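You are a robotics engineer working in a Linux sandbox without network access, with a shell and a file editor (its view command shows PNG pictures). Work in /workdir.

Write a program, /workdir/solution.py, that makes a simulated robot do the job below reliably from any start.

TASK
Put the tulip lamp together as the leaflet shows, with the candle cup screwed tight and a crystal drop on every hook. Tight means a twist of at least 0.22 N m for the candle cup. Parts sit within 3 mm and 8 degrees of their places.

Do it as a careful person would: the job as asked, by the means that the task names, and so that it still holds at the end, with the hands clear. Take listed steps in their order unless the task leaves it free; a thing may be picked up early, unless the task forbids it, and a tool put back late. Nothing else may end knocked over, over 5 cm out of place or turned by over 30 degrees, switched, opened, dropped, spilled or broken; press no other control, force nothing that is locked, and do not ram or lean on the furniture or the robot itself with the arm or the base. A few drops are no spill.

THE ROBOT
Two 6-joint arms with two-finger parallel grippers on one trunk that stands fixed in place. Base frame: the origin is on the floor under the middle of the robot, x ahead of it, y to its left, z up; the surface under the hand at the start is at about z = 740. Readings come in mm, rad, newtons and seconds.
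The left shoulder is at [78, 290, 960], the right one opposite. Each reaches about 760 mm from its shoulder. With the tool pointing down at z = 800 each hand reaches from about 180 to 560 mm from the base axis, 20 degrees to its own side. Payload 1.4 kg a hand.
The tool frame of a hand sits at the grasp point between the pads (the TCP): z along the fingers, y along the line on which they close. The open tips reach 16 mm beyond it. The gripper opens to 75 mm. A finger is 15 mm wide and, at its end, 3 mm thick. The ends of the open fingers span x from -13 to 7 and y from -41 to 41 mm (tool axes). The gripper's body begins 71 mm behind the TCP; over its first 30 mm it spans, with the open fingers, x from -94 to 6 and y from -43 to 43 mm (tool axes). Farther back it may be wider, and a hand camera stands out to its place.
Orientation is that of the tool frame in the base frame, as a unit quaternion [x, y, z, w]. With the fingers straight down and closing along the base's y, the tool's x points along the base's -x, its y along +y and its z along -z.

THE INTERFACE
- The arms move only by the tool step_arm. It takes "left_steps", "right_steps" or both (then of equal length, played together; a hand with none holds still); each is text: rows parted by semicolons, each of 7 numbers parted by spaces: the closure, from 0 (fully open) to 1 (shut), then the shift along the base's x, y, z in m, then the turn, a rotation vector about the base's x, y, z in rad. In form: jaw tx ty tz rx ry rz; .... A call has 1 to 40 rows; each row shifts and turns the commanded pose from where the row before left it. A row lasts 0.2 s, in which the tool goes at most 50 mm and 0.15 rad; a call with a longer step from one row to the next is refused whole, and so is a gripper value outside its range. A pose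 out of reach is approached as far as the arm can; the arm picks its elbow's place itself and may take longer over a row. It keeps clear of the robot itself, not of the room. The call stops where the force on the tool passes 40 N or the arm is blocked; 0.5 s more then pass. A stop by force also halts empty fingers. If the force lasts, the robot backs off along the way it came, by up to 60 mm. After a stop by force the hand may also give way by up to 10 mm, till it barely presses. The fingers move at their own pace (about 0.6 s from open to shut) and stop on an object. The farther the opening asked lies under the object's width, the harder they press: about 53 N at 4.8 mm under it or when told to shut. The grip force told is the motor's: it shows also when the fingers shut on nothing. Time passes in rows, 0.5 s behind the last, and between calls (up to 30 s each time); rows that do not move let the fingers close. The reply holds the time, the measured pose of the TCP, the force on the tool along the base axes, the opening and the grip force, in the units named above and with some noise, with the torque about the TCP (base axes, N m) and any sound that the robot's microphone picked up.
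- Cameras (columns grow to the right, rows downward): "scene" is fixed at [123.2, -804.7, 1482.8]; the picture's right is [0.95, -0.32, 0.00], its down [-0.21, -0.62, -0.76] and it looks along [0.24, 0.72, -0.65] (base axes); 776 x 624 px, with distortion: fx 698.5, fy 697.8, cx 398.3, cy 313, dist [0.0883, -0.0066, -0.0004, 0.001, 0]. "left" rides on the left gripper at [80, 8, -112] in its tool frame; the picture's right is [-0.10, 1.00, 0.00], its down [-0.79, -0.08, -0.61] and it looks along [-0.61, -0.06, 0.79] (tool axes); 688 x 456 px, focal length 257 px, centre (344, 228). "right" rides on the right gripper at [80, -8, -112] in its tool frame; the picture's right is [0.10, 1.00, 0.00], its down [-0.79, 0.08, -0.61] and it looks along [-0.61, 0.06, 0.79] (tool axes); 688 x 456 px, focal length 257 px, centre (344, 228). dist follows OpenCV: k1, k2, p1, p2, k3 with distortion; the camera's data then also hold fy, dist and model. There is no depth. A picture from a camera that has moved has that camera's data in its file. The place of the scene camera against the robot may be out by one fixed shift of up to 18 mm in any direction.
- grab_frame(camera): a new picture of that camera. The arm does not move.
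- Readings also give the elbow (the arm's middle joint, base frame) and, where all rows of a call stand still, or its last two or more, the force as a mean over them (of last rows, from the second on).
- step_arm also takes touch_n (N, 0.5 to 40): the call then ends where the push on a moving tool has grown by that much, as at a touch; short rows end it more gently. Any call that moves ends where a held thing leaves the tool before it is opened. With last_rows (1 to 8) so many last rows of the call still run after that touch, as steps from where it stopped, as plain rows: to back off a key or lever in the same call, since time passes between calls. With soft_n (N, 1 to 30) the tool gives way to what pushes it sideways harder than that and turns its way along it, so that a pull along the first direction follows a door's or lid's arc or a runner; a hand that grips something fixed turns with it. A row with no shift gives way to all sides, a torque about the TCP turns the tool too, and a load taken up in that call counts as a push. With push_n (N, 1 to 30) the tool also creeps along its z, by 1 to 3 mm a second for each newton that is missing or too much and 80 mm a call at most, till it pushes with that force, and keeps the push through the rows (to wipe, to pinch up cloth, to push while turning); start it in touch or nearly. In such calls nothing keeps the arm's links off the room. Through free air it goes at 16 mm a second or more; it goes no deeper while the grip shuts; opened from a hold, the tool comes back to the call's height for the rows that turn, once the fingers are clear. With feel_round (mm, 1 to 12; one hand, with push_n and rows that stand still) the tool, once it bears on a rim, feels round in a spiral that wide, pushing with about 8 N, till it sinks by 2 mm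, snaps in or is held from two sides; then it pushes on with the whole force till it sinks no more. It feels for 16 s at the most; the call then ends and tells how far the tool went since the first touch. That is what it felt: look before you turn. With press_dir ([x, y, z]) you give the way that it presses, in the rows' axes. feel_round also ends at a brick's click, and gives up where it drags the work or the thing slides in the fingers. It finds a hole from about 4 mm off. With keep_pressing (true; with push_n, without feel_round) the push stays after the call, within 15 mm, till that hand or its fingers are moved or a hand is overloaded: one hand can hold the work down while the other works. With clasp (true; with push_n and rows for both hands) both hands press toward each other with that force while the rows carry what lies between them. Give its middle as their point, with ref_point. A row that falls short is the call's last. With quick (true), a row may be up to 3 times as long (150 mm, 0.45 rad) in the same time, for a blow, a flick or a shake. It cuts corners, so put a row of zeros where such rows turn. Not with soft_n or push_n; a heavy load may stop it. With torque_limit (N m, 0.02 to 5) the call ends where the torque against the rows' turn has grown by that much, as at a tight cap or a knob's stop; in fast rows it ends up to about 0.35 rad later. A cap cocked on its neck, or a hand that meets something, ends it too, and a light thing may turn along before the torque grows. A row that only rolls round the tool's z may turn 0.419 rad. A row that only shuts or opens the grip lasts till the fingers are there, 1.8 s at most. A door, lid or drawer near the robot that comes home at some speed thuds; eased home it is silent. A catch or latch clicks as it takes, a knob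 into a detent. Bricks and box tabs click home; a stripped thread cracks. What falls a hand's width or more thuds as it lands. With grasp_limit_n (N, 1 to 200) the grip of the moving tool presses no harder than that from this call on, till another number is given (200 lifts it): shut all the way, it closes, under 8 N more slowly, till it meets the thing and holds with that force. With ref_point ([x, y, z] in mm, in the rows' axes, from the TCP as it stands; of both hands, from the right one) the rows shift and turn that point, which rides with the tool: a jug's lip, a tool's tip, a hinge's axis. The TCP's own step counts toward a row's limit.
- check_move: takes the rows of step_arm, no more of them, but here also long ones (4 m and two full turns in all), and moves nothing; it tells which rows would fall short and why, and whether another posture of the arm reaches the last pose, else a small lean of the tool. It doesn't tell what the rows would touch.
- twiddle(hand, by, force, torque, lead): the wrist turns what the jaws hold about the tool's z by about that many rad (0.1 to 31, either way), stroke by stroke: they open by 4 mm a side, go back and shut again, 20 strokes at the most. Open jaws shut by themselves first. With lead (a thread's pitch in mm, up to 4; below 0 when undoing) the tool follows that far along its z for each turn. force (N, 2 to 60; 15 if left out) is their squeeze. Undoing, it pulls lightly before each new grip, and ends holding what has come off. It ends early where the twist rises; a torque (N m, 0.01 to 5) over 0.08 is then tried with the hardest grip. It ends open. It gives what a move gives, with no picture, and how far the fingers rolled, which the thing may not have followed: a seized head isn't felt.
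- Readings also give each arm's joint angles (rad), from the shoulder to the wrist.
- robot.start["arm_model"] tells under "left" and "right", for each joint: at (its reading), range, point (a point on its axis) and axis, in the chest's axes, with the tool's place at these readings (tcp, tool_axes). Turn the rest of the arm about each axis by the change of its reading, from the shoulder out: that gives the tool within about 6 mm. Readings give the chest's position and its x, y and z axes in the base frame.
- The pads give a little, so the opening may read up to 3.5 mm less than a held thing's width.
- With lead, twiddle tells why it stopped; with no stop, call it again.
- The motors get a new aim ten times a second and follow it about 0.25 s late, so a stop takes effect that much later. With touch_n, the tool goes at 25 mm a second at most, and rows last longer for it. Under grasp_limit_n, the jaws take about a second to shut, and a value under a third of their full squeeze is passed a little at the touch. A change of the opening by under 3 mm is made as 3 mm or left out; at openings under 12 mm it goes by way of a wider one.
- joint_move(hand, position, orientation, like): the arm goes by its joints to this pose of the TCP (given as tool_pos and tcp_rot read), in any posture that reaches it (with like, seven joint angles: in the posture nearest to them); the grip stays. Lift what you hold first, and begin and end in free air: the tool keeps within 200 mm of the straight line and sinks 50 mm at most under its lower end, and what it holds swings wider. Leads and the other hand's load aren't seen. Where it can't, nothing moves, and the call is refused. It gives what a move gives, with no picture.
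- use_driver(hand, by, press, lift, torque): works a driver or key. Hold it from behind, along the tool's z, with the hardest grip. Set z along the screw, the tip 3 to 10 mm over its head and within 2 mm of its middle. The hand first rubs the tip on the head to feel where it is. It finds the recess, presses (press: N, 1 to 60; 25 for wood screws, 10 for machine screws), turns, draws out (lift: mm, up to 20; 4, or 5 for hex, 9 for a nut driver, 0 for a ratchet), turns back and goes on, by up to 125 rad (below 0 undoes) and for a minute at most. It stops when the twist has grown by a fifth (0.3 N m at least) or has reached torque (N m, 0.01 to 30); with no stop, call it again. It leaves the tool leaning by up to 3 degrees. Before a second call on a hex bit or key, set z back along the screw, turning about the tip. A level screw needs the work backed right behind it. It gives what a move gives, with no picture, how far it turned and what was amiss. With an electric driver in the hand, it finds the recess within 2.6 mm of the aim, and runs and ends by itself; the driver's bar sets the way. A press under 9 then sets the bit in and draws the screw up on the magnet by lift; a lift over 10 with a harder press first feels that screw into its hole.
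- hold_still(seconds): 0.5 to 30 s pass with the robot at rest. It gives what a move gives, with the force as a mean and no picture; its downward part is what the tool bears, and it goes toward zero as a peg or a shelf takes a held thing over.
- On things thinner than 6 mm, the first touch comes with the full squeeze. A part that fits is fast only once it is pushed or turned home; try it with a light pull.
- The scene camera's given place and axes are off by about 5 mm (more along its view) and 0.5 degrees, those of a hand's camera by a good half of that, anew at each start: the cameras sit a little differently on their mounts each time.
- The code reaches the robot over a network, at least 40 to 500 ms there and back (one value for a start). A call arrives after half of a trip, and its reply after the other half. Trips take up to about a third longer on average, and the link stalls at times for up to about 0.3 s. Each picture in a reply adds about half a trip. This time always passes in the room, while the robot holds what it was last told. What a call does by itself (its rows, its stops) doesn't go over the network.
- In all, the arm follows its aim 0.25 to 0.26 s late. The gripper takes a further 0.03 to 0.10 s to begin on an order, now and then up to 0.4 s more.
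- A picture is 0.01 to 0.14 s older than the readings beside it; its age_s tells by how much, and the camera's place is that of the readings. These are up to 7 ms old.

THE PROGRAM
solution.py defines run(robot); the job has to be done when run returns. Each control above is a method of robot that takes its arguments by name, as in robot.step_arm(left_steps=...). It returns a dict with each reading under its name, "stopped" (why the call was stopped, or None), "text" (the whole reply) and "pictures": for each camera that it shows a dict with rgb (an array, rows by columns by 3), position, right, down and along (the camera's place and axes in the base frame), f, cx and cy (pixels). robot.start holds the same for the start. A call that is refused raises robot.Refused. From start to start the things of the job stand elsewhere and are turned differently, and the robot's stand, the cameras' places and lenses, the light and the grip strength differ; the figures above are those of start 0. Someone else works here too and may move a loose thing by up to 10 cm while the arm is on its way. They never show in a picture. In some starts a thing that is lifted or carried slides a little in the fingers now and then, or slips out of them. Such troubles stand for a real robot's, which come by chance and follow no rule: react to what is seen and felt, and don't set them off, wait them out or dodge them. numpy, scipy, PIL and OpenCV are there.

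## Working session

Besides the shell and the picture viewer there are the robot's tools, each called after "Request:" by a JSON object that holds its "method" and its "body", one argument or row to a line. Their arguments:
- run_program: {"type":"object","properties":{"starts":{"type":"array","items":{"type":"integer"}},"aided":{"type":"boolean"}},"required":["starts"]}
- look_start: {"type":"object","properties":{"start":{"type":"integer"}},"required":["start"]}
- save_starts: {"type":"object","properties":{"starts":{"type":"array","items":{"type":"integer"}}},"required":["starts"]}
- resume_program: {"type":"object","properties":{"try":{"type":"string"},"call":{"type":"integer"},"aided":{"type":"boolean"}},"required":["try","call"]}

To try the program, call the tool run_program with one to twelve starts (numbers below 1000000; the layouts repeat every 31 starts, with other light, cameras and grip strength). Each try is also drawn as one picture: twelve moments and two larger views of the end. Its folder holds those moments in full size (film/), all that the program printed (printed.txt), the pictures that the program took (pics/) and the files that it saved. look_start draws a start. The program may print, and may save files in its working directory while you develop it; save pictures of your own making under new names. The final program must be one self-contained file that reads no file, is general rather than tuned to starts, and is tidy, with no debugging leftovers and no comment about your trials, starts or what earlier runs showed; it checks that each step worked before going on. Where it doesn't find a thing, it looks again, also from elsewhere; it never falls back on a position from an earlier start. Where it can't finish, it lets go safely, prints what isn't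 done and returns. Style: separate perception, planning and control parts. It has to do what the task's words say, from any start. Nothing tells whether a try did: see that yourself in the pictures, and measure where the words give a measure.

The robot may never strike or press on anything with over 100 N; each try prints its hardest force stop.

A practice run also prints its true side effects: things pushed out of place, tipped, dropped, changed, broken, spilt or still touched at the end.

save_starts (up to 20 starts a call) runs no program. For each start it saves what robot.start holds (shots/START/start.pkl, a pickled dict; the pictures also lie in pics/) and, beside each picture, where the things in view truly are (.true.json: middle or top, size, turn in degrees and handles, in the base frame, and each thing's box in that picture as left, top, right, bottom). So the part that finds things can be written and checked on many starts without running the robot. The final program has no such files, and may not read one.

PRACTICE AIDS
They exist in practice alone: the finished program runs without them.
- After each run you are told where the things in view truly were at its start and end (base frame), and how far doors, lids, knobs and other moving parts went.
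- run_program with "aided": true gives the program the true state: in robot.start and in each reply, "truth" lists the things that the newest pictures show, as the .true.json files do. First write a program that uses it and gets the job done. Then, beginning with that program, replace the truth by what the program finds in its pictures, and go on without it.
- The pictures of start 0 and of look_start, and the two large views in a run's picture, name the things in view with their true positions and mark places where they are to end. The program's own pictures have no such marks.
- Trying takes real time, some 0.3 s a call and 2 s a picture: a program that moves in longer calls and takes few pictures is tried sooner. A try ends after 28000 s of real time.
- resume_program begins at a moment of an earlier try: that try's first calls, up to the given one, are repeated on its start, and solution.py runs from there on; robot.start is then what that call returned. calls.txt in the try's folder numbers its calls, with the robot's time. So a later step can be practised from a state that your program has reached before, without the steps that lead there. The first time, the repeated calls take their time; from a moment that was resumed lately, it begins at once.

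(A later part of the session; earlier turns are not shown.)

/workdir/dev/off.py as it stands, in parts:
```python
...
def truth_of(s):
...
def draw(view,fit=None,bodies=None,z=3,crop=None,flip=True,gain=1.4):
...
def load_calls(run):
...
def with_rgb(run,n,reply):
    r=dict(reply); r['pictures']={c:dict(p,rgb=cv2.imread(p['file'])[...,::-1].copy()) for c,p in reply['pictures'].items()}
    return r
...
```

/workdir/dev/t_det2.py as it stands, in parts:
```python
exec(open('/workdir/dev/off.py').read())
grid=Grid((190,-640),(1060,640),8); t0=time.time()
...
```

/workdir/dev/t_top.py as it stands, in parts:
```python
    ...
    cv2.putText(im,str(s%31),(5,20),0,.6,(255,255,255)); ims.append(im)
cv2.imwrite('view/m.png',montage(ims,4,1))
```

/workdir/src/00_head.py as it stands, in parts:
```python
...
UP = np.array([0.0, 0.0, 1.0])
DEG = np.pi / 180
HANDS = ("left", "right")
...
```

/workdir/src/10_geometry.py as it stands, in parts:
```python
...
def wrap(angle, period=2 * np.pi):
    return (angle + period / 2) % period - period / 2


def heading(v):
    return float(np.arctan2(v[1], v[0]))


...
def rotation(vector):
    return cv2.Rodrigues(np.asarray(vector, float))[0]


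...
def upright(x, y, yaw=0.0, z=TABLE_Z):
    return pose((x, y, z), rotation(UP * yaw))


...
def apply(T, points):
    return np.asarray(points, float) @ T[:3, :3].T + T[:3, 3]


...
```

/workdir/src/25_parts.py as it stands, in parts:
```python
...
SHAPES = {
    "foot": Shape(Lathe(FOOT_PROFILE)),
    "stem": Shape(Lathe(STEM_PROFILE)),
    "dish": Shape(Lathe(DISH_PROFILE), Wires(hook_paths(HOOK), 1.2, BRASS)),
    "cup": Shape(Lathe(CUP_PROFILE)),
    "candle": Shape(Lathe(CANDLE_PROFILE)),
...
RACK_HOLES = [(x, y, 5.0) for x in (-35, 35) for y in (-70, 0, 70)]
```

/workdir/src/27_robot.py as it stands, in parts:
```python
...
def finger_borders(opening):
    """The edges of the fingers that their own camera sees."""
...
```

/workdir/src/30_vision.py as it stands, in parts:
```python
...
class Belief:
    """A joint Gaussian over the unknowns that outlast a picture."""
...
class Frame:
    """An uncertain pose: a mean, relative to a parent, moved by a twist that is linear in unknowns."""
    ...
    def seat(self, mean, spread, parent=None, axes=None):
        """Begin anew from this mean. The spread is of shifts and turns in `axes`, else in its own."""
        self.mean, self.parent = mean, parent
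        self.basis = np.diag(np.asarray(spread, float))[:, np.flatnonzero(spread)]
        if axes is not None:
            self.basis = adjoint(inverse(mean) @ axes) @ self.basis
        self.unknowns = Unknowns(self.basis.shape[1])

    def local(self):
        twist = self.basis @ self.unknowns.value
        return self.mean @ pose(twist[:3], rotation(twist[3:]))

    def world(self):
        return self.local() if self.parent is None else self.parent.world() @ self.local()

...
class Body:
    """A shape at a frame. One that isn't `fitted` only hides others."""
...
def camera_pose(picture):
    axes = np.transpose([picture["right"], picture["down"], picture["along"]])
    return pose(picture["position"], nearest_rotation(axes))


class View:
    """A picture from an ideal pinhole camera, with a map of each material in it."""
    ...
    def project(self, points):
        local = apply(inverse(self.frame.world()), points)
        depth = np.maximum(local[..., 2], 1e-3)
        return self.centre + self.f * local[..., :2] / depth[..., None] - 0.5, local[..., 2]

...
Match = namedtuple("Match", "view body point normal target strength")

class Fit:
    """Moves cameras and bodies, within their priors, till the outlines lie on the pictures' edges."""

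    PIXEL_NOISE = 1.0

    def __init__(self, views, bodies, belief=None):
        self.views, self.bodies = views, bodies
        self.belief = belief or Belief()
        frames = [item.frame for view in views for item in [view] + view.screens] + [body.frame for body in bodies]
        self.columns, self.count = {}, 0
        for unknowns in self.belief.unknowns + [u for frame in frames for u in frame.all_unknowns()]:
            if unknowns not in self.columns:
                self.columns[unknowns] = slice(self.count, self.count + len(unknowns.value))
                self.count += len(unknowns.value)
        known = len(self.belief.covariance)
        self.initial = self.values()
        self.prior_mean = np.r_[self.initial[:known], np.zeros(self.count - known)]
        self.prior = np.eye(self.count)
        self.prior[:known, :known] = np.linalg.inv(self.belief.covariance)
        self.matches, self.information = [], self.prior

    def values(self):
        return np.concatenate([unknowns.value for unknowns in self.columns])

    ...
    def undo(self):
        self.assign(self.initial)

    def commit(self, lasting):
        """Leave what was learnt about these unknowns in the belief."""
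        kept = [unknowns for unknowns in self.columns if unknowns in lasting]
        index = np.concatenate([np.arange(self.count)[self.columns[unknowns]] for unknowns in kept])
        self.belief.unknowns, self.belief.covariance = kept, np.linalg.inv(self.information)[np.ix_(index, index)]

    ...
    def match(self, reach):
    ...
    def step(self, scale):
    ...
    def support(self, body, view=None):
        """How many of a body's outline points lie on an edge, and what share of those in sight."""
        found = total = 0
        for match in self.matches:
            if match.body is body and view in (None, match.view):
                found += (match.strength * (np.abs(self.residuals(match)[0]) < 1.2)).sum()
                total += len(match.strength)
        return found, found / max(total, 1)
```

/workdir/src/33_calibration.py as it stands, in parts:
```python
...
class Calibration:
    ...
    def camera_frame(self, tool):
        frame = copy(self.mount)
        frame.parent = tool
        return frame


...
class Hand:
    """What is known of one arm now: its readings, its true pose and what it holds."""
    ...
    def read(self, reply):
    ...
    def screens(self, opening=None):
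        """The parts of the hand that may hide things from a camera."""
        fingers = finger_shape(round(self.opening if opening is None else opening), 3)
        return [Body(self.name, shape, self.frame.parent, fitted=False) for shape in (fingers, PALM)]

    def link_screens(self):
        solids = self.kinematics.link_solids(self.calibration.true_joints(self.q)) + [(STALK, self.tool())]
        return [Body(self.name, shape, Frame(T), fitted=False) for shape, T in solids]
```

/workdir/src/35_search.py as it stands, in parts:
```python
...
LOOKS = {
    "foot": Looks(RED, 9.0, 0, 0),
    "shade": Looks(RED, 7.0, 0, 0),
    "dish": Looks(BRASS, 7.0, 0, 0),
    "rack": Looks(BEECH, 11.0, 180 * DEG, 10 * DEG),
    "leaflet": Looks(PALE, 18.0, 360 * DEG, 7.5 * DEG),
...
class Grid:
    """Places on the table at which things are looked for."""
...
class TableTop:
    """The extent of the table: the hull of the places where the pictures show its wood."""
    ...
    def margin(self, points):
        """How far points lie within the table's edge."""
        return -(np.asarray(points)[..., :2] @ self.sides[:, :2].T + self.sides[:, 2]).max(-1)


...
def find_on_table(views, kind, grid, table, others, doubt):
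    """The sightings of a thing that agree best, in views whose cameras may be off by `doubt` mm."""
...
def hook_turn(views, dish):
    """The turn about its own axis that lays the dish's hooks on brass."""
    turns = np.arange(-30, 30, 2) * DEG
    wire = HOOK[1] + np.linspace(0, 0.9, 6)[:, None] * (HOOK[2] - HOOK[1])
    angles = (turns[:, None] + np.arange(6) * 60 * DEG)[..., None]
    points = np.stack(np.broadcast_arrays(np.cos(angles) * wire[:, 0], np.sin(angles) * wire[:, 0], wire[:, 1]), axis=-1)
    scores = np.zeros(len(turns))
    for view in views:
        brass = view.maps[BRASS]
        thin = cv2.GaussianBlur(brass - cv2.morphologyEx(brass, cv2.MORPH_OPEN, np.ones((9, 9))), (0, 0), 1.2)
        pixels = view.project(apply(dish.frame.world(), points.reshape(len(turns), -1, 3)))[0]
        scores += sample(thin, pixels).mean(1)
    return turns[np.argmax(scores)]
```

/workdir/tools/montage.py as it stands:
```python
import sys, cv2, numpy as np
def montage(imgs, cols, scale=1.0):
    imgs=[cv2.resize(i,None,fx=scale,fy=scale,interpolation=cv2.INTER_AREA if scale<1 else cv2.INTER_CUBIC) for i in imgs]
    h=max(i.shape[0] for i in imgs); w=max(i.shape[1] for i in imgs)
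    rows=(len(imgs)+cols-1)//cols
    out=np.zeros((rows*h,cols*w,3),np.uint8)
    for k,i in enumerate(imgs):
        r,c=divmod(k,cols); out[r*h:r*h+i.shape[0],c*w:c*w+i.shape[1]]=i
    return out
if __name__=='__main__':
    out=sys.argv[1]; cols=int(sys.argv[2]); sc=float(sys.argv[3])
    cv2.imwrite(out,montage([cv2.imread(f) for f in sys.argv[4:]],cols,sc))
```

```bash
cd /workdir; cat > src/40_world.py <<'E'
# ======================================================================
# Perception: the state of the workplace
# ======================================================================

def standing(shift, turn=0.0):
    """The spread of a thing that stands on the table."""
    return (shift, shift, 0, 0, 0, turn)


def loose(shift, turn):
    return (shift,) * 3 + (turn,) * 3


def is_round(kind):
    return len(SHAPES[kind].pieces) == 1 and isinstance(SHAPES[kind].pieces[0], Lathe)


class Workplace:
    """Keeps one consistent estimate of the arms, the cameras and the things."""

    LANDMARKS = ("foot", "dish", "stem", "cup", "shade", "candle")
    FIXTURES = ("rack", "leaflet", "block")
    DRIFT = 0.03                # the share of its prior spread that each unknown regains per look

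    def __init__(self, robot):
        self.robot = robot
        self.hands = [Hand(name, robot.start) for name in HANDS]
        self.scene_camera = Frame(camera_pose(robot.start["pictures"]["scene"]), loose(12, 0.012))
        self.belief = Belief()
        self.things = {}
        self.table = None

    def other(self, hand):
        return self.hands[1 - self.hands.index(hand)]

    def pose(self, name):
        return self.things[name].frame.world()

    # ---- pictures

    def view(self, hand=None, picture=None):
        """A picture from a hand's camera, or from the scene camera, with what may hide things in it."""
        camera = hand.name if hand else "scene"
        picture = picture or self.robot.grab_frame(camera=camera)["pictures"][camera]
        view = View(picture, hand.calibration.camera_frame(hand.frame.parent) if hand else self.scene_camera)
        for each in self.hands:
            view.screens += each.screens() + ([] if each is hand else each.link_screens())
        return view

    def _commit(self, fit):
        lasting = [self.scene_camera.unknowns] + [body.frame.unknowns for body in self.things.values()]
        fit.commit(lasting + [unknowns for hand in self.hands for unknowns in hand.calibration.lasting()])
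        self.belief.covariance += self.DRIFT ** 2 * np.eye(len(self.belief.covariance))

    def gauge_camera(self, hand, view):
        """Learn how a hand's camera sits on its mount from the edges of the fingers."""
        view = copy(view)
        view.screens = []
        fingers = Body(hand.name, finger_borders(hand.opening), Frame(np.eye(4), loose(0.2, 0), view.frame.parent))
        self._commit(Fit([view], [fingers], self.belief).run((10, 6, 3, 2)))

    def refine(self, views, reaches=(9, 5, 3, 2)):
        """Fit everything to these views. Returns each thing's support: points on edges, and their share."""
        bodies, support = [copy(body) for body in self.things.values()], {}
        for _ in range(2):
            fit = Fit(views, bodies, self.belief).run(reaches)
            support.update({body.name: fit.support(body) for body in bodies if body.fitted})
            amiss = [body for body in bodies if body.fitted and support[body.name].doubtful()]
            if not amiss:
                self._commit(fit)
                break
            for body in amiss:
                body.fitted = False
            fit.undo()
        else:
            self._commit(Fit(views, bodies, self.belief).run(reaches))
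        return support

    # ---- finding things on the table

    def stand(self, kind, T):
        """Enter a thing as standing about there."""
        spread = standing(25, 0 if is_round(kind) else 0.2)
        if kind in self.things:
            self.things[kind].frame.seat(T, spread)
        else:
            self.things[kind] = Body(kind, SHAPES[kind], Frame(T, spread))

    def forget(self, name):
        """Drop a thing, with all that stands on it."""
        frame = self.things.pop(name).frame
        for body in [body for body in self.things.values() if body.frame.parent is frame]:
            self.forget(body.name)

    def _sight(self, views, kinds, doubt):
        """Enter those of these things that the views show. Returns their sightings."""
        grid, sightings = Grid((170, -660), (1060, 660), 8.0), {}
        for kind in kinds:
            seen = find_on_table(views, kind, grid, self.table, self.things.values(), doubt)
            if len(seen) >= 2:
                self.stand(kind, seen[0].pose)
                sightings[kind] = seen
        return sightings

    def _align(self, views, sightings):
        """Move the cameras till the sightings of each thing fall on one place."""
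        fit = Fit(views, list(self.things.values()), self.belief)
        for kind, seen in sightings.items():
            middle = np.tile(SHAPES[kind].middle * UP, (2, 1))
            for view, T, score in seen:
                fit.matches.append(Match(view, self.things[kind], middle, np.eye(2), view.project(apply(T, middle))[0],
                                         np.full(2, 0.15 * score ** 2)))
        for scale in (20, 12, 8, 5, 3, 2, 2):
            fit.step(scale)
        return fit

    def survey(self, views):
        """Find the things, and how the arms and cameras are off, from views all over the table."""
        self.things, self.table = {}, TableTop(views)
        prior = Fit(views, [], self.belief)
        self._align(views, self._sight(views, self.LANDMARKS, 45))
        Fit(views, list(self.things.values()), self.belief, prior).run((7, 4, 2))
        self.things, self.table = {}, TableTop(views)
        self._sight(views, self.LANDMARKS[:2] + self.FIXTURES[:2] + self.LANDMARKS[2:] + self.FIXTURES[2:], 12)
        if "dish" in self.things:
            dish = self.things["dish"]
            self.stand("dish", dish.frame.world() @ upright(0, 0, hook_turn(views, dish), 0))
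        if "rack" in self.things:
            for k, hole in enumerate(RACK_HOLES):
                frame = Frame(pose(hole), (0.7, 0.7, 0, 0.02, 0.02, 0), self.things["rack"].frame)
                self.things[f"drop {k + 1}"] = Body(f"drop {k + 1}", SHAPES["drop"], frame)
        fit = Fit(views, list(self.things.values()), self.belief, prior).run((10, 6, 3, 2))
        support = {name: fit.support(body) for name, body in self.things.items()}
        return fit, support
E
python3 - <<'E'
s=open('src/30_vision.py').read()
s=s.replace('''class Fit:
''','''class Support(namedtuple("Support", "found total")):
    """How many points of an outline lie on an edge, of how many in sight."""

    def share(self):
        return self.found / max(self.total, 1)

    def sure(self):
        return self.found >= 12 and self.share() > 0.4

    def doubtful(self):
        return self.total >= 10 and self.share() < 0.25


class Fit:
''')
s=s.replace('''    def __init__(self, views, bodies, belief=None):
''','''    def __init__(self, views, bodies, belief=None, earlier=None):
        """With an earlier fit that wasn't committed, this one goes on from the same prior."""
''')
s=s.replace('''        self.prior_mean = np.r_[self.initial[:known], np.zeros(self.count - known)]
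''','''        self.prior_mean = np.r_[(earlier or self).initial[:known], np.zeros(self.count - known)]
''')
s=s.replace('''        """How many of a body's outline points lie on an edge, and what share of those in sight."""
''','')
s=s.replace("return found, found / max(total, 1)","return Support(found, total)")
open('src/30_vision.py','w').write(s)
E
cat >> dev/off.py <<'E'
class Replay:
    def __init__(s,run):
        s.run=run; s.C=load_calls(run); s.start=with_rgb(run,0,s.C[0][3])
def replay_survey(run,upto=999):
    R=Replay(run); W=Workplace(R); V=[]
    for n,name,args,r in R.C[:upto]:
        if name in('start','grab_frame'):
            for c,p in with_rgb(run,n,r)['pictures'].items():
                h={x.name:x for x in W.hands}.get(c); v=W.view(h,p); v.name=f'{n}{c[0]}'; V.append(v)
                if h and n<8: W.gauge_camera(h,v)
        else:
            for h in W.hands: h.read(r)
    return W,V
def gauge_errors(W,s):
    T={k:t for k,t in truth_of(s) if k!='drop'}; ks=[k for k in Workplace.LANDMARKS if k in T and k in W.things]
    A=np.array([W.pose(k)[:2,3] for k in ks]); B=np.array([T[k][:2,3] for k in ks]); good=np.linalg.norm(A-B,axis=1)<40
    a,b=A[good]-A[good].mean(0),B[good]-B[good].mean(0); th=np.arctan2((a[:,0]*b[:,1]-a[:,1]*b[:,0]).sum(),(a*b).sum()); R=rotation(UP*th)[:2,:2]
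    f=lambda p:R@(p-A[good].mean(0))+B[good].mean(0)
    return {k:(np.linalg.norm(f(W.pose(k)[:2,3])-T[k][:2,3]),(heading(W.pose(k)[:,0])+th-heading(T[k][:,0]))/DEG) for k in T if k in W.things},B[good].mean(0)-A[good].mean(0),th/DEG
E
cat > dev/t_sur.py <<'E'
exec(open('/workdir/dev/off.py').read())
for run in sorted(glob.glob(sys.argv[1])):
    t0=time.time(); s=int(run.split('start')[1]); W,V=replay_survey(run); fit,sup=W.survey(V); E,sh,th=gauge_errors(W,s)
    print('%2d %4.1fs'%(s,time.time()-t0),sh.round(0),'%.1f'%th,' '.join('%s %s%s %d%%'%(k[:2],'%.1f'%E[k][0] if k in E else '?','/%.0f'%wrap(E[k][1],60) if k in('dish','rack','leaflet') and k in E else '',100*sup[k].share()) if k in sup else k+' NONE' for k in LOOKS),'dr',[int(100*sup[k].share()) for k in sup if 'drop' in k])
    if len(sys.argv)>2: cv2.imwrite('view/m.png',montage([draw(v,fit,z=2) for v in V if v.name in sys.argv[2:]],2,.7))
E
python3 dev/t_sur.py 'runs/014_*'
```

```text
31  9.5s [-1. -6.] -0.3 fo 0.5 70% sh 0.3 57% di 0.8/-0 63% ra 0.6/0 74% le 15.3/-8 7% st 0.2 77% cu 0.3 68% bl 0.5 79% ca 0.4 69% dr [67, 67, 65, 66, 63, 69]
32 10.2s [-0. -1.] -0.3 fo 0.7 70% sh 0.5 60% di 0.2/0 64% ra 0.2/-0 76% le 2.4/-0 50% st 0.4 83% cu 0.8 68% bl 0.9 77% ca 0.4 93% dr [67, 63, 60, 67, 68, 70]
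36 10.6s [ 3. -2.] -0.3 fo 0.4 66% sh 0.5 52% di 0.1/-0 62% ra 1.5/-0 65% le ? 7% st 0.6 79% cu 1.1 68% bl 26.3 29% ca 0.4 81% dr [67, 64, 58, 65, 65, 62]
37  9.8s [5. 1.] -0.1 fo 0.4 63% sh 0.4 53% di 0.5/0 61% ra 1.0/0 73% le ? 69% st 0.6 81% cu 0.6 64% bl 0.1 79% ca 0.4 80% dr [54, 58, 54, 53, 50, 53]
44 11.6s [ 5. -3.] -0.4 fo 0.5 67% sh 0.2 52% di 0.4/0 63% ra 0.6/-0 72% le ? 57% st 0.8 84% cu 0.4 67% bl ? 75% ca 0.7 92% dr [48, 60, 62, 56, 62, 62]
45 11.3s [ 5. -0.] -0.5 fo 0.3 66% sh 0.7 62% di 0.6/-0 58% ra 0.3/-0 77% le 0.3/-0 48% st 0.7 76% cu 0.4 67% bl 0.8 76% ca 0.3 84% dr [68, 69, 64, 62, 69, 62]
51 11.8s [-1.  2.] 0.3 fo 0.3 70% sh 0.5 60% di 0.1/-0 61% ra 0.4/-0 76% le ? 49% st 0.3 82% cu 0.3 70% bl 1.4 74% ca 0.7 65% dr [68, 69, 64, 69, 69, 61]
52 11.2s [ 5. -4.] -0.4 fo 0.2 68% sh 0.9 54% di 0.5/-0 65% ra 0.9/-0 72% le 1.8/0 52% st 0.4 76% cu 0.8 68% bl 0.5 79% ca 0.3 90% dr [60, 63, 56, 68, 57, 57]
53 11.0s [2. 3.] 0.3 fo 0.5 67% sh 0.6 53% di 0.6/-0 64% ra 0.8/-0 71% le 1.4/0 54% st 0.4 81% cu 0.2 69% bl 0.1 81% ca 0.4 89% dr [55, 59, 65, 55, 60, 60]
54 10.3s [16.  1.] -0.3 fo 0.3 64% sh 0.4 58% di 0.5/0 62% ra 0.5/-0 76% le 1.9/-0 50% st 0.1 79% cu 0.2 59% bl 0.2 78% ca 0.2 78% dr [63, 59, 62, 63, 67, 63]
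60  9.7s [10. -2.] -0.2 fo 0.6 63% sh 0.9 52% di 0.6/-0 56% ra 1.3/-0 61% le ? 59% st 1.0 72% cu 0.4 63% bl 0.6 69% ca 1.1 78% dr [51, 57, 51, 52, 55, 56]
61 10.2s [ 4. -0.] 0.1 fo 0.5 63% sh 0.5 52% di 0.2/0 67% ra 1.2/0 79% le ? 58% st 0.9 84% cu 0.0 69% bl 0.3 74% ca 0.3 89% dr [58, 65, 68, 62, 63, 70]
```

```bash
cd /workdir; cat > src/40_world.py <<'E'
# ======================================================================
# Perception: the state of the workplace
# ======================================================================

def standing(shift, turn=0.0):
    """The spread of a thing that stands on the table."""
    return (shift, shift, 0, 0, 0, turn)


def loose(shift, turn):
    return (shift,) * 3 + (turn,) * 3


def kind_of(name):
    return name.split()[0]


def frozen(item):
    """A copy of a body or view that no fit moves."""
    item = copy(item)
    item.frame = Frame(item.frame.world())
    if isinstance(item, View):
        item.screens = [frozen(screen) for screen in item.screens]
    else:
        item.fitted = False
    return item


class Workplace:
    """Keeps one consistent estimate of the arms, the cameras and the things."""

    LANDMARKS = ("foot", "dish", "stem", "cup", "shade", "candle")
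    DRIFT = 0.03                # the share of its prior spread that each unknown regains per look

    def __init__(self, robot):
        self.robot = robot
        self.hands = [Hand(name, robot.start) for name in HANDS]
        self.scene_camera = Frame(camera_pose(robot.start["pictures"]["scene"]), loose(12, 0.012))
        self.belief = Belief()
        self.things = {}
        self.table = None

    def other(self, hand):
        return self.hands[1 - self.hands.index(hand)]

    def pose(self, name):
        return self.things[name].frame.world()

    def carried_by(self, name):
        """The names of the things that rest on this one."""
        return [body.name for body in self.things.values() if body.frame.parent is self.things[name].frame]

    # ---- what rests on what

    def stand(self, name, T, doubt=25.0):
        """Enter a thing as standing on the table about there."""
        spread = standing(doubt, 0.2 if name in ("dish", "rack", "leaflet", "block", "foot") else 0)
        self.attach(name, None, upright(T[0, 3], T[1, 3], heading(T[:, 0])), spread)

    def attach(self, name, parent, local, spread, axes=None):
        body = self.things.setdefault(name, Body(name, SHAPES[kind_of(name)], Frame(local)))
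        body.frame.seat(local, spread, parent, axes)

    def loosen(self, name, spread, axes=None):
        """Allow for a thing having shifted on what carries it."""
        frame = self.things[name].frame
        frame.seat(frame.local(), spread, frame.parent, axes)

    # ---- pictures

    def view(self, hand=None, picture=None):
        """A picture from a hand's camera, or from the scene camera, with what may hide things in it."""
        camera = hand.name if hand else "scene"
        picture = picture or self.robot.grab_frame(camera=camera)["pictures"][camera]
        view = View(picture, hand.calibration.camera_frame(hand.frame.parent) if hand else self.scene_camera)
        for each in self.hands:
            view.screens += each.screens() + ([] if each is hand else each.link_screens())
        return view

    def _commit(self, fit):
        lasting = [self.scene_camera.unknowns] + [body.frame.unknowns for body in self.things.values()]
        fit.commit(lasting + [unknowns for hand in self.hands for unknowns in hand.calibration.lasting()])
        self.belief.covariance += self.DRIFT ** 2 * np.eye(len(self.belief.covariance))

    def gauge_camera(self, hand, view):
        """Learn how a hand's camera sits on its mount from the edges of the fingers."""
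        view = copy(view)
        view.screens = []
        fingers = Body(hand.name, finger_borders(hand.opening), Frame(np.eye(4), loose(0.2, 0), view.frame.parent))
        self._commit(Fit([view], [fingers], self.belief).run((10, 6, 3, 2)))

    def refine(self, views, reaches=(9, 5, 3, 2)):
        """Fit everything to these views, but for things that aren't where they should be."""
        bodies = [copy(body) for body in self.things.values()]
        fit = Fit(views, bodies, self.belief).run(reaches)
        support = {body.name: fit.support(body) for body in bodies}
        if any(each.doubtful() for each in support.values()):
            fit.undo()
            for body in bodies:
                body.fitted = not support[body.name].doubtful()
            fit = Fit(views, bodies, self.belief).run(reaches)
            support.update({body.name: fit.support(body) for body in bodies if body.fitted})
        self._commit(fit)
        return support

    def best_pose(self, name, poses, spread, views):
        """Of the fits of one thing that begin at these poses, the pose and support of the best."""
        views = [frozen(view) for view in views]
        apart = [name] + (self.carried_by(name) if name in self.things else [])
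        others = [frozen(body) for body in self.things.values() if body.name not in apart]
        results = []
        for T in poses:
            body = Body(name, SHAPES[kind_of(name)], Frame(T, spread))
            support = Fit(views, [body] + others).run((14, 7, 3, 2)).support(body)
            results.append((body.frame.world(), support))
        return max(results, key=lambda result: result[1].found * result[1].share(), default=(None, Support(0, 0)))

    # ---- finding things on the table

    def search(self, kind, views, near=None):
        """Look for a thing that stands on the table, all over it or near a place, and enter it if found."""
        grid = (Grid((170, -660), (1060, 660), 8.0) if near is None
                else Grid(near[:2] - 130, near[:2] + 130, 4.0))
        apart = [kind] + (self.carried_by(kind) if kind in self.things else [])
        others = [body for body in self.things.values() if body.name not in apart]
        poses = [seen.pose for seen in find_on_table(views, kind, grid, self.table, others, 12)]
        if kind in ("leaflet", "block"):
            poses = [T @ upright(0, 0, turn, 0) for T in poses[:4] for turn in (0, -0.13, 0.13)]
        else:
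            poses = poses[:2]
        T, support = self.best_pose(kind, poses, standing(25, 0.2), views)
        if support.found < 15 or support.share() < 0.33:
            return False
        if kind == "dish":
            T = T @ upright(0, 0, hook_turn(views, T), 0)
        elif kind in self.things and kind != "leaflet":
            old = heading(self.pose(kind)[:, 0])
            period = LOOKS[kind].period
            T = upright(T[0, 3], T[1, 3], old + (wrap(heading(T[:, 0]) - old, period) if period else 0))
        self.stand(kind, T, 8.0)
        return True

    def _align(self, views):
        """Move the cameras till the sightings of each landmark fall on one place."""
        grid, matches = Grid((170, -660), (900, 660), 8.0), []
        for kind in self.LANDMARKS:
            sightings = find_on_table(views, kind, grid, self.table, self.things.values(), 45)
            if len(sightings) >= 2:
                self.stand(kind, sightings[0].pose)
                middle = np.tile(SHAPES[kind].middle * UP, (2, 1))
                matches += [Match(view, self.things[kind], middle, np.eye(2), view.project(apply(T, middle))[0],
                                  np.full(2, 0.15 * score ** 2)) for view, T, score in sightings]
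        fit = Fit(views, list(self.things.values()), self.belief)
        fit.matches = matches
        for scale in (20, 12, 8, 5, 3, 2, 2):
            fit.step(scale)
        return fit.run((7, 4, 2))

    def survey(self, views):
        """Find the things, and how the arms and cameras are off, from views all over the table."""
        self.things, self.table = {}, TableTop(views)
        aligned = self._align(views)
        self.things, self.table = {}, TableTop(views)
        for kind in LOOKS:
            self.search(kind, views)
        self.enter_drops()
        self._commit(Fit(views, list(self.things.values()), self.belief, aligned).run((5, 3, 2)))

    def enter_drops(self):
        if "rack" in self.things:
            for k, hole in enumerate(RACK_HOLES):
                self.attach(f"drop {k + 1}", self.things["rack"].frame, pose(hole), (0.7, 0.7, 0, 0.02, 0.02, 0.05))
E
python3 - <<'E'
s=open('src/35_search.py').read()
s=s.replace("apply(dish.frame.world(), points","apply(dish, points").replace('''"""The turn about its own axis that lays the dish's hooks on brass."""''','''"""The turn about its own axis that lays the hooks of a dish with this pose on brass."""''')
open('src/35_search.py','w').write(s)
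s=open('dev/t_sur.py').read()
s=s.replace("fit,sup=W.survey(V);","W.survey(V); fit=Fit(V,list(W.things.values())); fit.match(2); sup={k:fit.support(b) for k,b in W.things.items()};")
open('dev/t_sur.py','w').write(s)
E
python3 dev/t_sur.py 'runs/014_*'
```

```text
31 14.2s [-1. -6.] -0.4 fo 0.6 69% sh 0.3 57% di 0.9/-0 63% ra 0.8/0 74% le 1.6/-0 47% st 0.3 77% cu 0.3 67% bl 0.5 79% ca 0.3 69% dr [68, 66, 67, 65, 62, 71]
32 14.1s [-0. -1.] -0.4 fo 0.7 70% sh 0.5 61% di 0.2/0 64% ra 0.1/-0 76% le 2.2/-0 50% st 0.5 83% cu 0.8 69% bl 0.9 77% ca 0.4 93% dr [66, 63, 63, 68, 69, 70]
36 14.4s [ 2. -4.] -0.3 fo 0.3 66% sh 0.3 53% di 0.0/-0 62% ra 1.2/-0 64% le ? 55% st 0.7 80% cu 1.1 68% bl 0.3 69% ca 0.4 82% dr [65, 65, 57, 64, 66, 63]
37 16.0s [7. 2.] 0.1 fo 0.7 64% sh 0.3 53% di 0.8/0 62% ra 0.7/0 77% le ? 60% st 0.6 82% cu 0.4 66% bl 0.2 79% ca 0.3 82% dr [60, 62, 58, 54, 50, 54]
44 17.1s [ 5. -1.] -0.3 fo 0.7 67% sh 0.3 53% di 0.4/0 64% ra 0.6/-0 72% le ? 55% st 0.9 85% cu 0.3 67% bl ? 74% ca 0.3 92% dr [63, 61, 55, 64, 58, 49]
45 22.4s [ 6. -0.] -0.5 fo 0.4 67% sh 0.7 61% di 0.6/-0 58% ra 0.2/-0 77% le 0.4/-0 49% st 0.7 78% cu 0.4 67% bl 0.8 77% ca 0.2 85% dr [69, 69, 64, 62, 70, 64]
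51 16.5s [-0.  2.] 0.2 fo 0.3 70% sh 0.5 60% di 0.1/-0 61% ra 0.5/-0 76% le ? 49% st 0.3 81% cu 0.3 70% bl 1.4 76% ca 0.7 65% dr [66, 68, 64, 71, 69, 63]
52 16.8s [ 4. -4.] -0.4 fo 0.3 69% sh 0.9 55% di 0.5/-0 65% ra 0.9/-0 73% le 1.7/0 53% st 0.3 74% cu 0.6 67% bl 0.4 79% ca 0.4 89% dr [62, 63, 56, 68, 58, 58]
53 17.6s [2. 1.] 0.1 fo 0.7 67% sh 0.7 54% di 0.5/-0 64% ra 1.0/-0 72% le 1.8/0 55% st 0.3 81% cu 0.3 69% bl 0.2 81% ca 0.4 88% dr [55, 60, 65, 55, 60, 60]
54 19.1s [15.  1.] -0.3 fo 0.3 64% sh 0.4 58% di 0.5/0 62% ra 0.5/-0 76% le 1.9/-0 51% st 0.1 81% cu 0.2 59% bl 0.2 78% ca 0.2 78% dr [66, 68, 61, 64, 57, 64]
60 17.2s [ 8. -2.] -0.1 fo 0.7 63% sh 1.0 52% di 0.7/-0 57% ra 1.6/-0 61% le ? 59% st 1.2 72% cu 0.5 62% bl 0.6 69% ca 1.3 78% dr [51, 57, 54, 50, 54, 55]
61 17.7s [ 2. -0.] 0.1 fo 0.5 63% sh 0.6 52% di 0.2/0 67% ra 1.2/0 79% le ? 58% st 0.9 84% cu 0.1 69% bl 0.3 74% ca 0.3 89% dr [69, 62, 66, 68, 65, 59]
```

```bash
cd /workdir; cat > dev/t_edge.py <<'E'
exec(open('/workdir/dev/off.py').read())
for s in range(31):
    S=pickle.load(open(f'shots/{s}/start.pkl','rb')); V=[View(S['pictures'][c]) for c in ('scene','left','right')]
    t=TableTop(V); xs=np.arange(120,600,5); m=t.margin(np.c_[xs,0*xs]); T=dict(truth_of(s))
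    print('%2d edge %d'%(s,xs[np.argmax(m>0)]),' '.join('%s(%d,%d)'%(k[:2],*T[k][:2,3]) for k in ('foot','stem','dish','cup','candle','shade','rack') if k in T), int(wrap(heading(T['rack'][:,0]),np.pi)/DEG))
E
python3 dev/t_edge.py
```

```text
 0 edge 170 fo(500,42) st(265,216) di(273,32) cu(420,181) ca(252,338) sh(543,195) ra(401,-229) -19
 1 edge 205 fo(564,-89) st(483,98) di(330,28) cu(519,21) ca(448,284) sh(548,395) ra(403,-258) 3
 2 edge 210 fo(336,-152) st(649,-91) di(464,61) cu(602,130) ca(483,244) sh(615,224) ra(521,-368) -11
 3 edge 310 fo(481,-65) st(656,-22) di(455,140) cu(418,368) ca(661,170) sh(658,261) ra(482,-350) 19
 4 edge 255 fo(522,-60) st(626,98) di(345,48) cu(354,388) ca(542,113) sh(385,250) ra(425,-290) 4
 5 edge 365 fo(654,14) st(467,322) di(491,148) cu(462,-10) ca(659,202) sh(811,266) ra(500,-311) -6
 6 edge 265 fo(476,-161) st(570,323) di(397,86) cu(563,406) ca(339,264) sh(599,166) ra(391,-372) 30
 7 edge 260 fo(650,-17) st(627,142) di(437,-23) cu(458,201) ca(565,290) sh(336,252) ra(485,-269) -15
 8 edge 265 fo(606,-233) st(532,56) di(391,52) cu(508,342) ca(488,139) sh(665,144) ra(379,-393) -10
 9 edge 305 fo(660,134) st(580,-64) di(441,47) cu(389,353) ca(507,255) sh(391,246) ra(430,-236) 4
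10 edge 260 fo(516,-18) st(720,92) di(325,-97) cu(417,228) ca(344,414) sh(522,144) ra(526,-324) 12
11 edge 275 fo(609,-151) st(468,-45) di(339,147) cu(378,439) ca(686,76) sh(597,35) ra(440,-222) 0
12 edge 260 fo(543,-15) st(378,201) di(361,-30) cu(368,313) ca(642,12) sh(641,184) ra(395,-278) -19
13 edge 410 fo(762,-322) st(744,-202) di(698,-21) cu(482,-72) ca(531,323) sh(536,88) ra(529,-321) -2
14 edge 180 fo(484,61) st(487,420) di(297,166) cu(356,339) ca(677,241) sh(479,219) ra(391,-225) -21
15 edge 310 fo(668,19) st(524,-138) di(386,-85) cu(457,92) ca(510,-6) sh(395,264) ra(433,-333) 22
16 edge 245 fo(448,-168) st(567,112) di(411,28) cu(348,179) ca(508,154) sh(630,-99) ra(414,-368) 6
17 edge 175 fo(281,-125) st(511,-74) di(277,31) cu(589,275) ca(394,231) sh(626,157) ra(443,-363) 20
18 edge 365 fo(621,-69) st(666,47) di(450,-125) cu(589,183) ca(454,239) sh(507,59) ra(474,-339) -6
19 edge 290 fo(482,-119) st(613,-176) di(557,56) cu(388,310) ca(622,303) sh(751,110) ra(442,-354) 27
20 edge 315 fo(593,-75) st(676,70) di(422,-38) cu(372,220) ca(418,354) sh(503,226) ra(477,-312) -3
21 edge 225 fo(545,3) st(336,230) di(362,41) cu(552,371) ca(358,279) sh(543,193) ra(500,-337) -22
22 edge 260 fo(362,-105) st(566,336) di(420,119) cu(523,449) ca(295,249) sh(593,34) ra(526,-311) 13
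23 edge 190 fo(419,-108) st(303,-118) di(376,60) cu(216,216) ca(221,-116) sh(538,163) ra(430,-310) 7
24 edge 225 fo(496,66) st(411,351) di(317,138) cu(289,287) ca(262,352) sh(535,333) ra(353,-254) 20
25 edge 170 fo(474,-16) st(542,274) di(295,208) cu(519,192) ca(269,422) sh(502,389) ra(479,-260) 32
26 edge 220 fo(602,19) st(399,480) di(345,188) cu(487,105) ca(471,244) sh(592,290) ra(460,-271) -31
27 edge 220 fo(483,5) st(467,171) di(301,69) cu(353,223) ca(269,395) sh(645,373) ra(475,-215) -29
28 edge 285 fo(492,-57) st(485,62) di(374,121) cu(409,252) ca(351,324) sh(578,412) ra(567,-280) 0
29 edge 265 fo(591,-81) st(578,398) di(403,59) cu(479,233) ca(398,269) sh(605,113) ra(490,-302) 1
30 edge 310 fo(517,-156) st(681,-142) di(483,30) cu(353,-110) ca(580,188) sh(725,-48) ra(453,-436) 36
```

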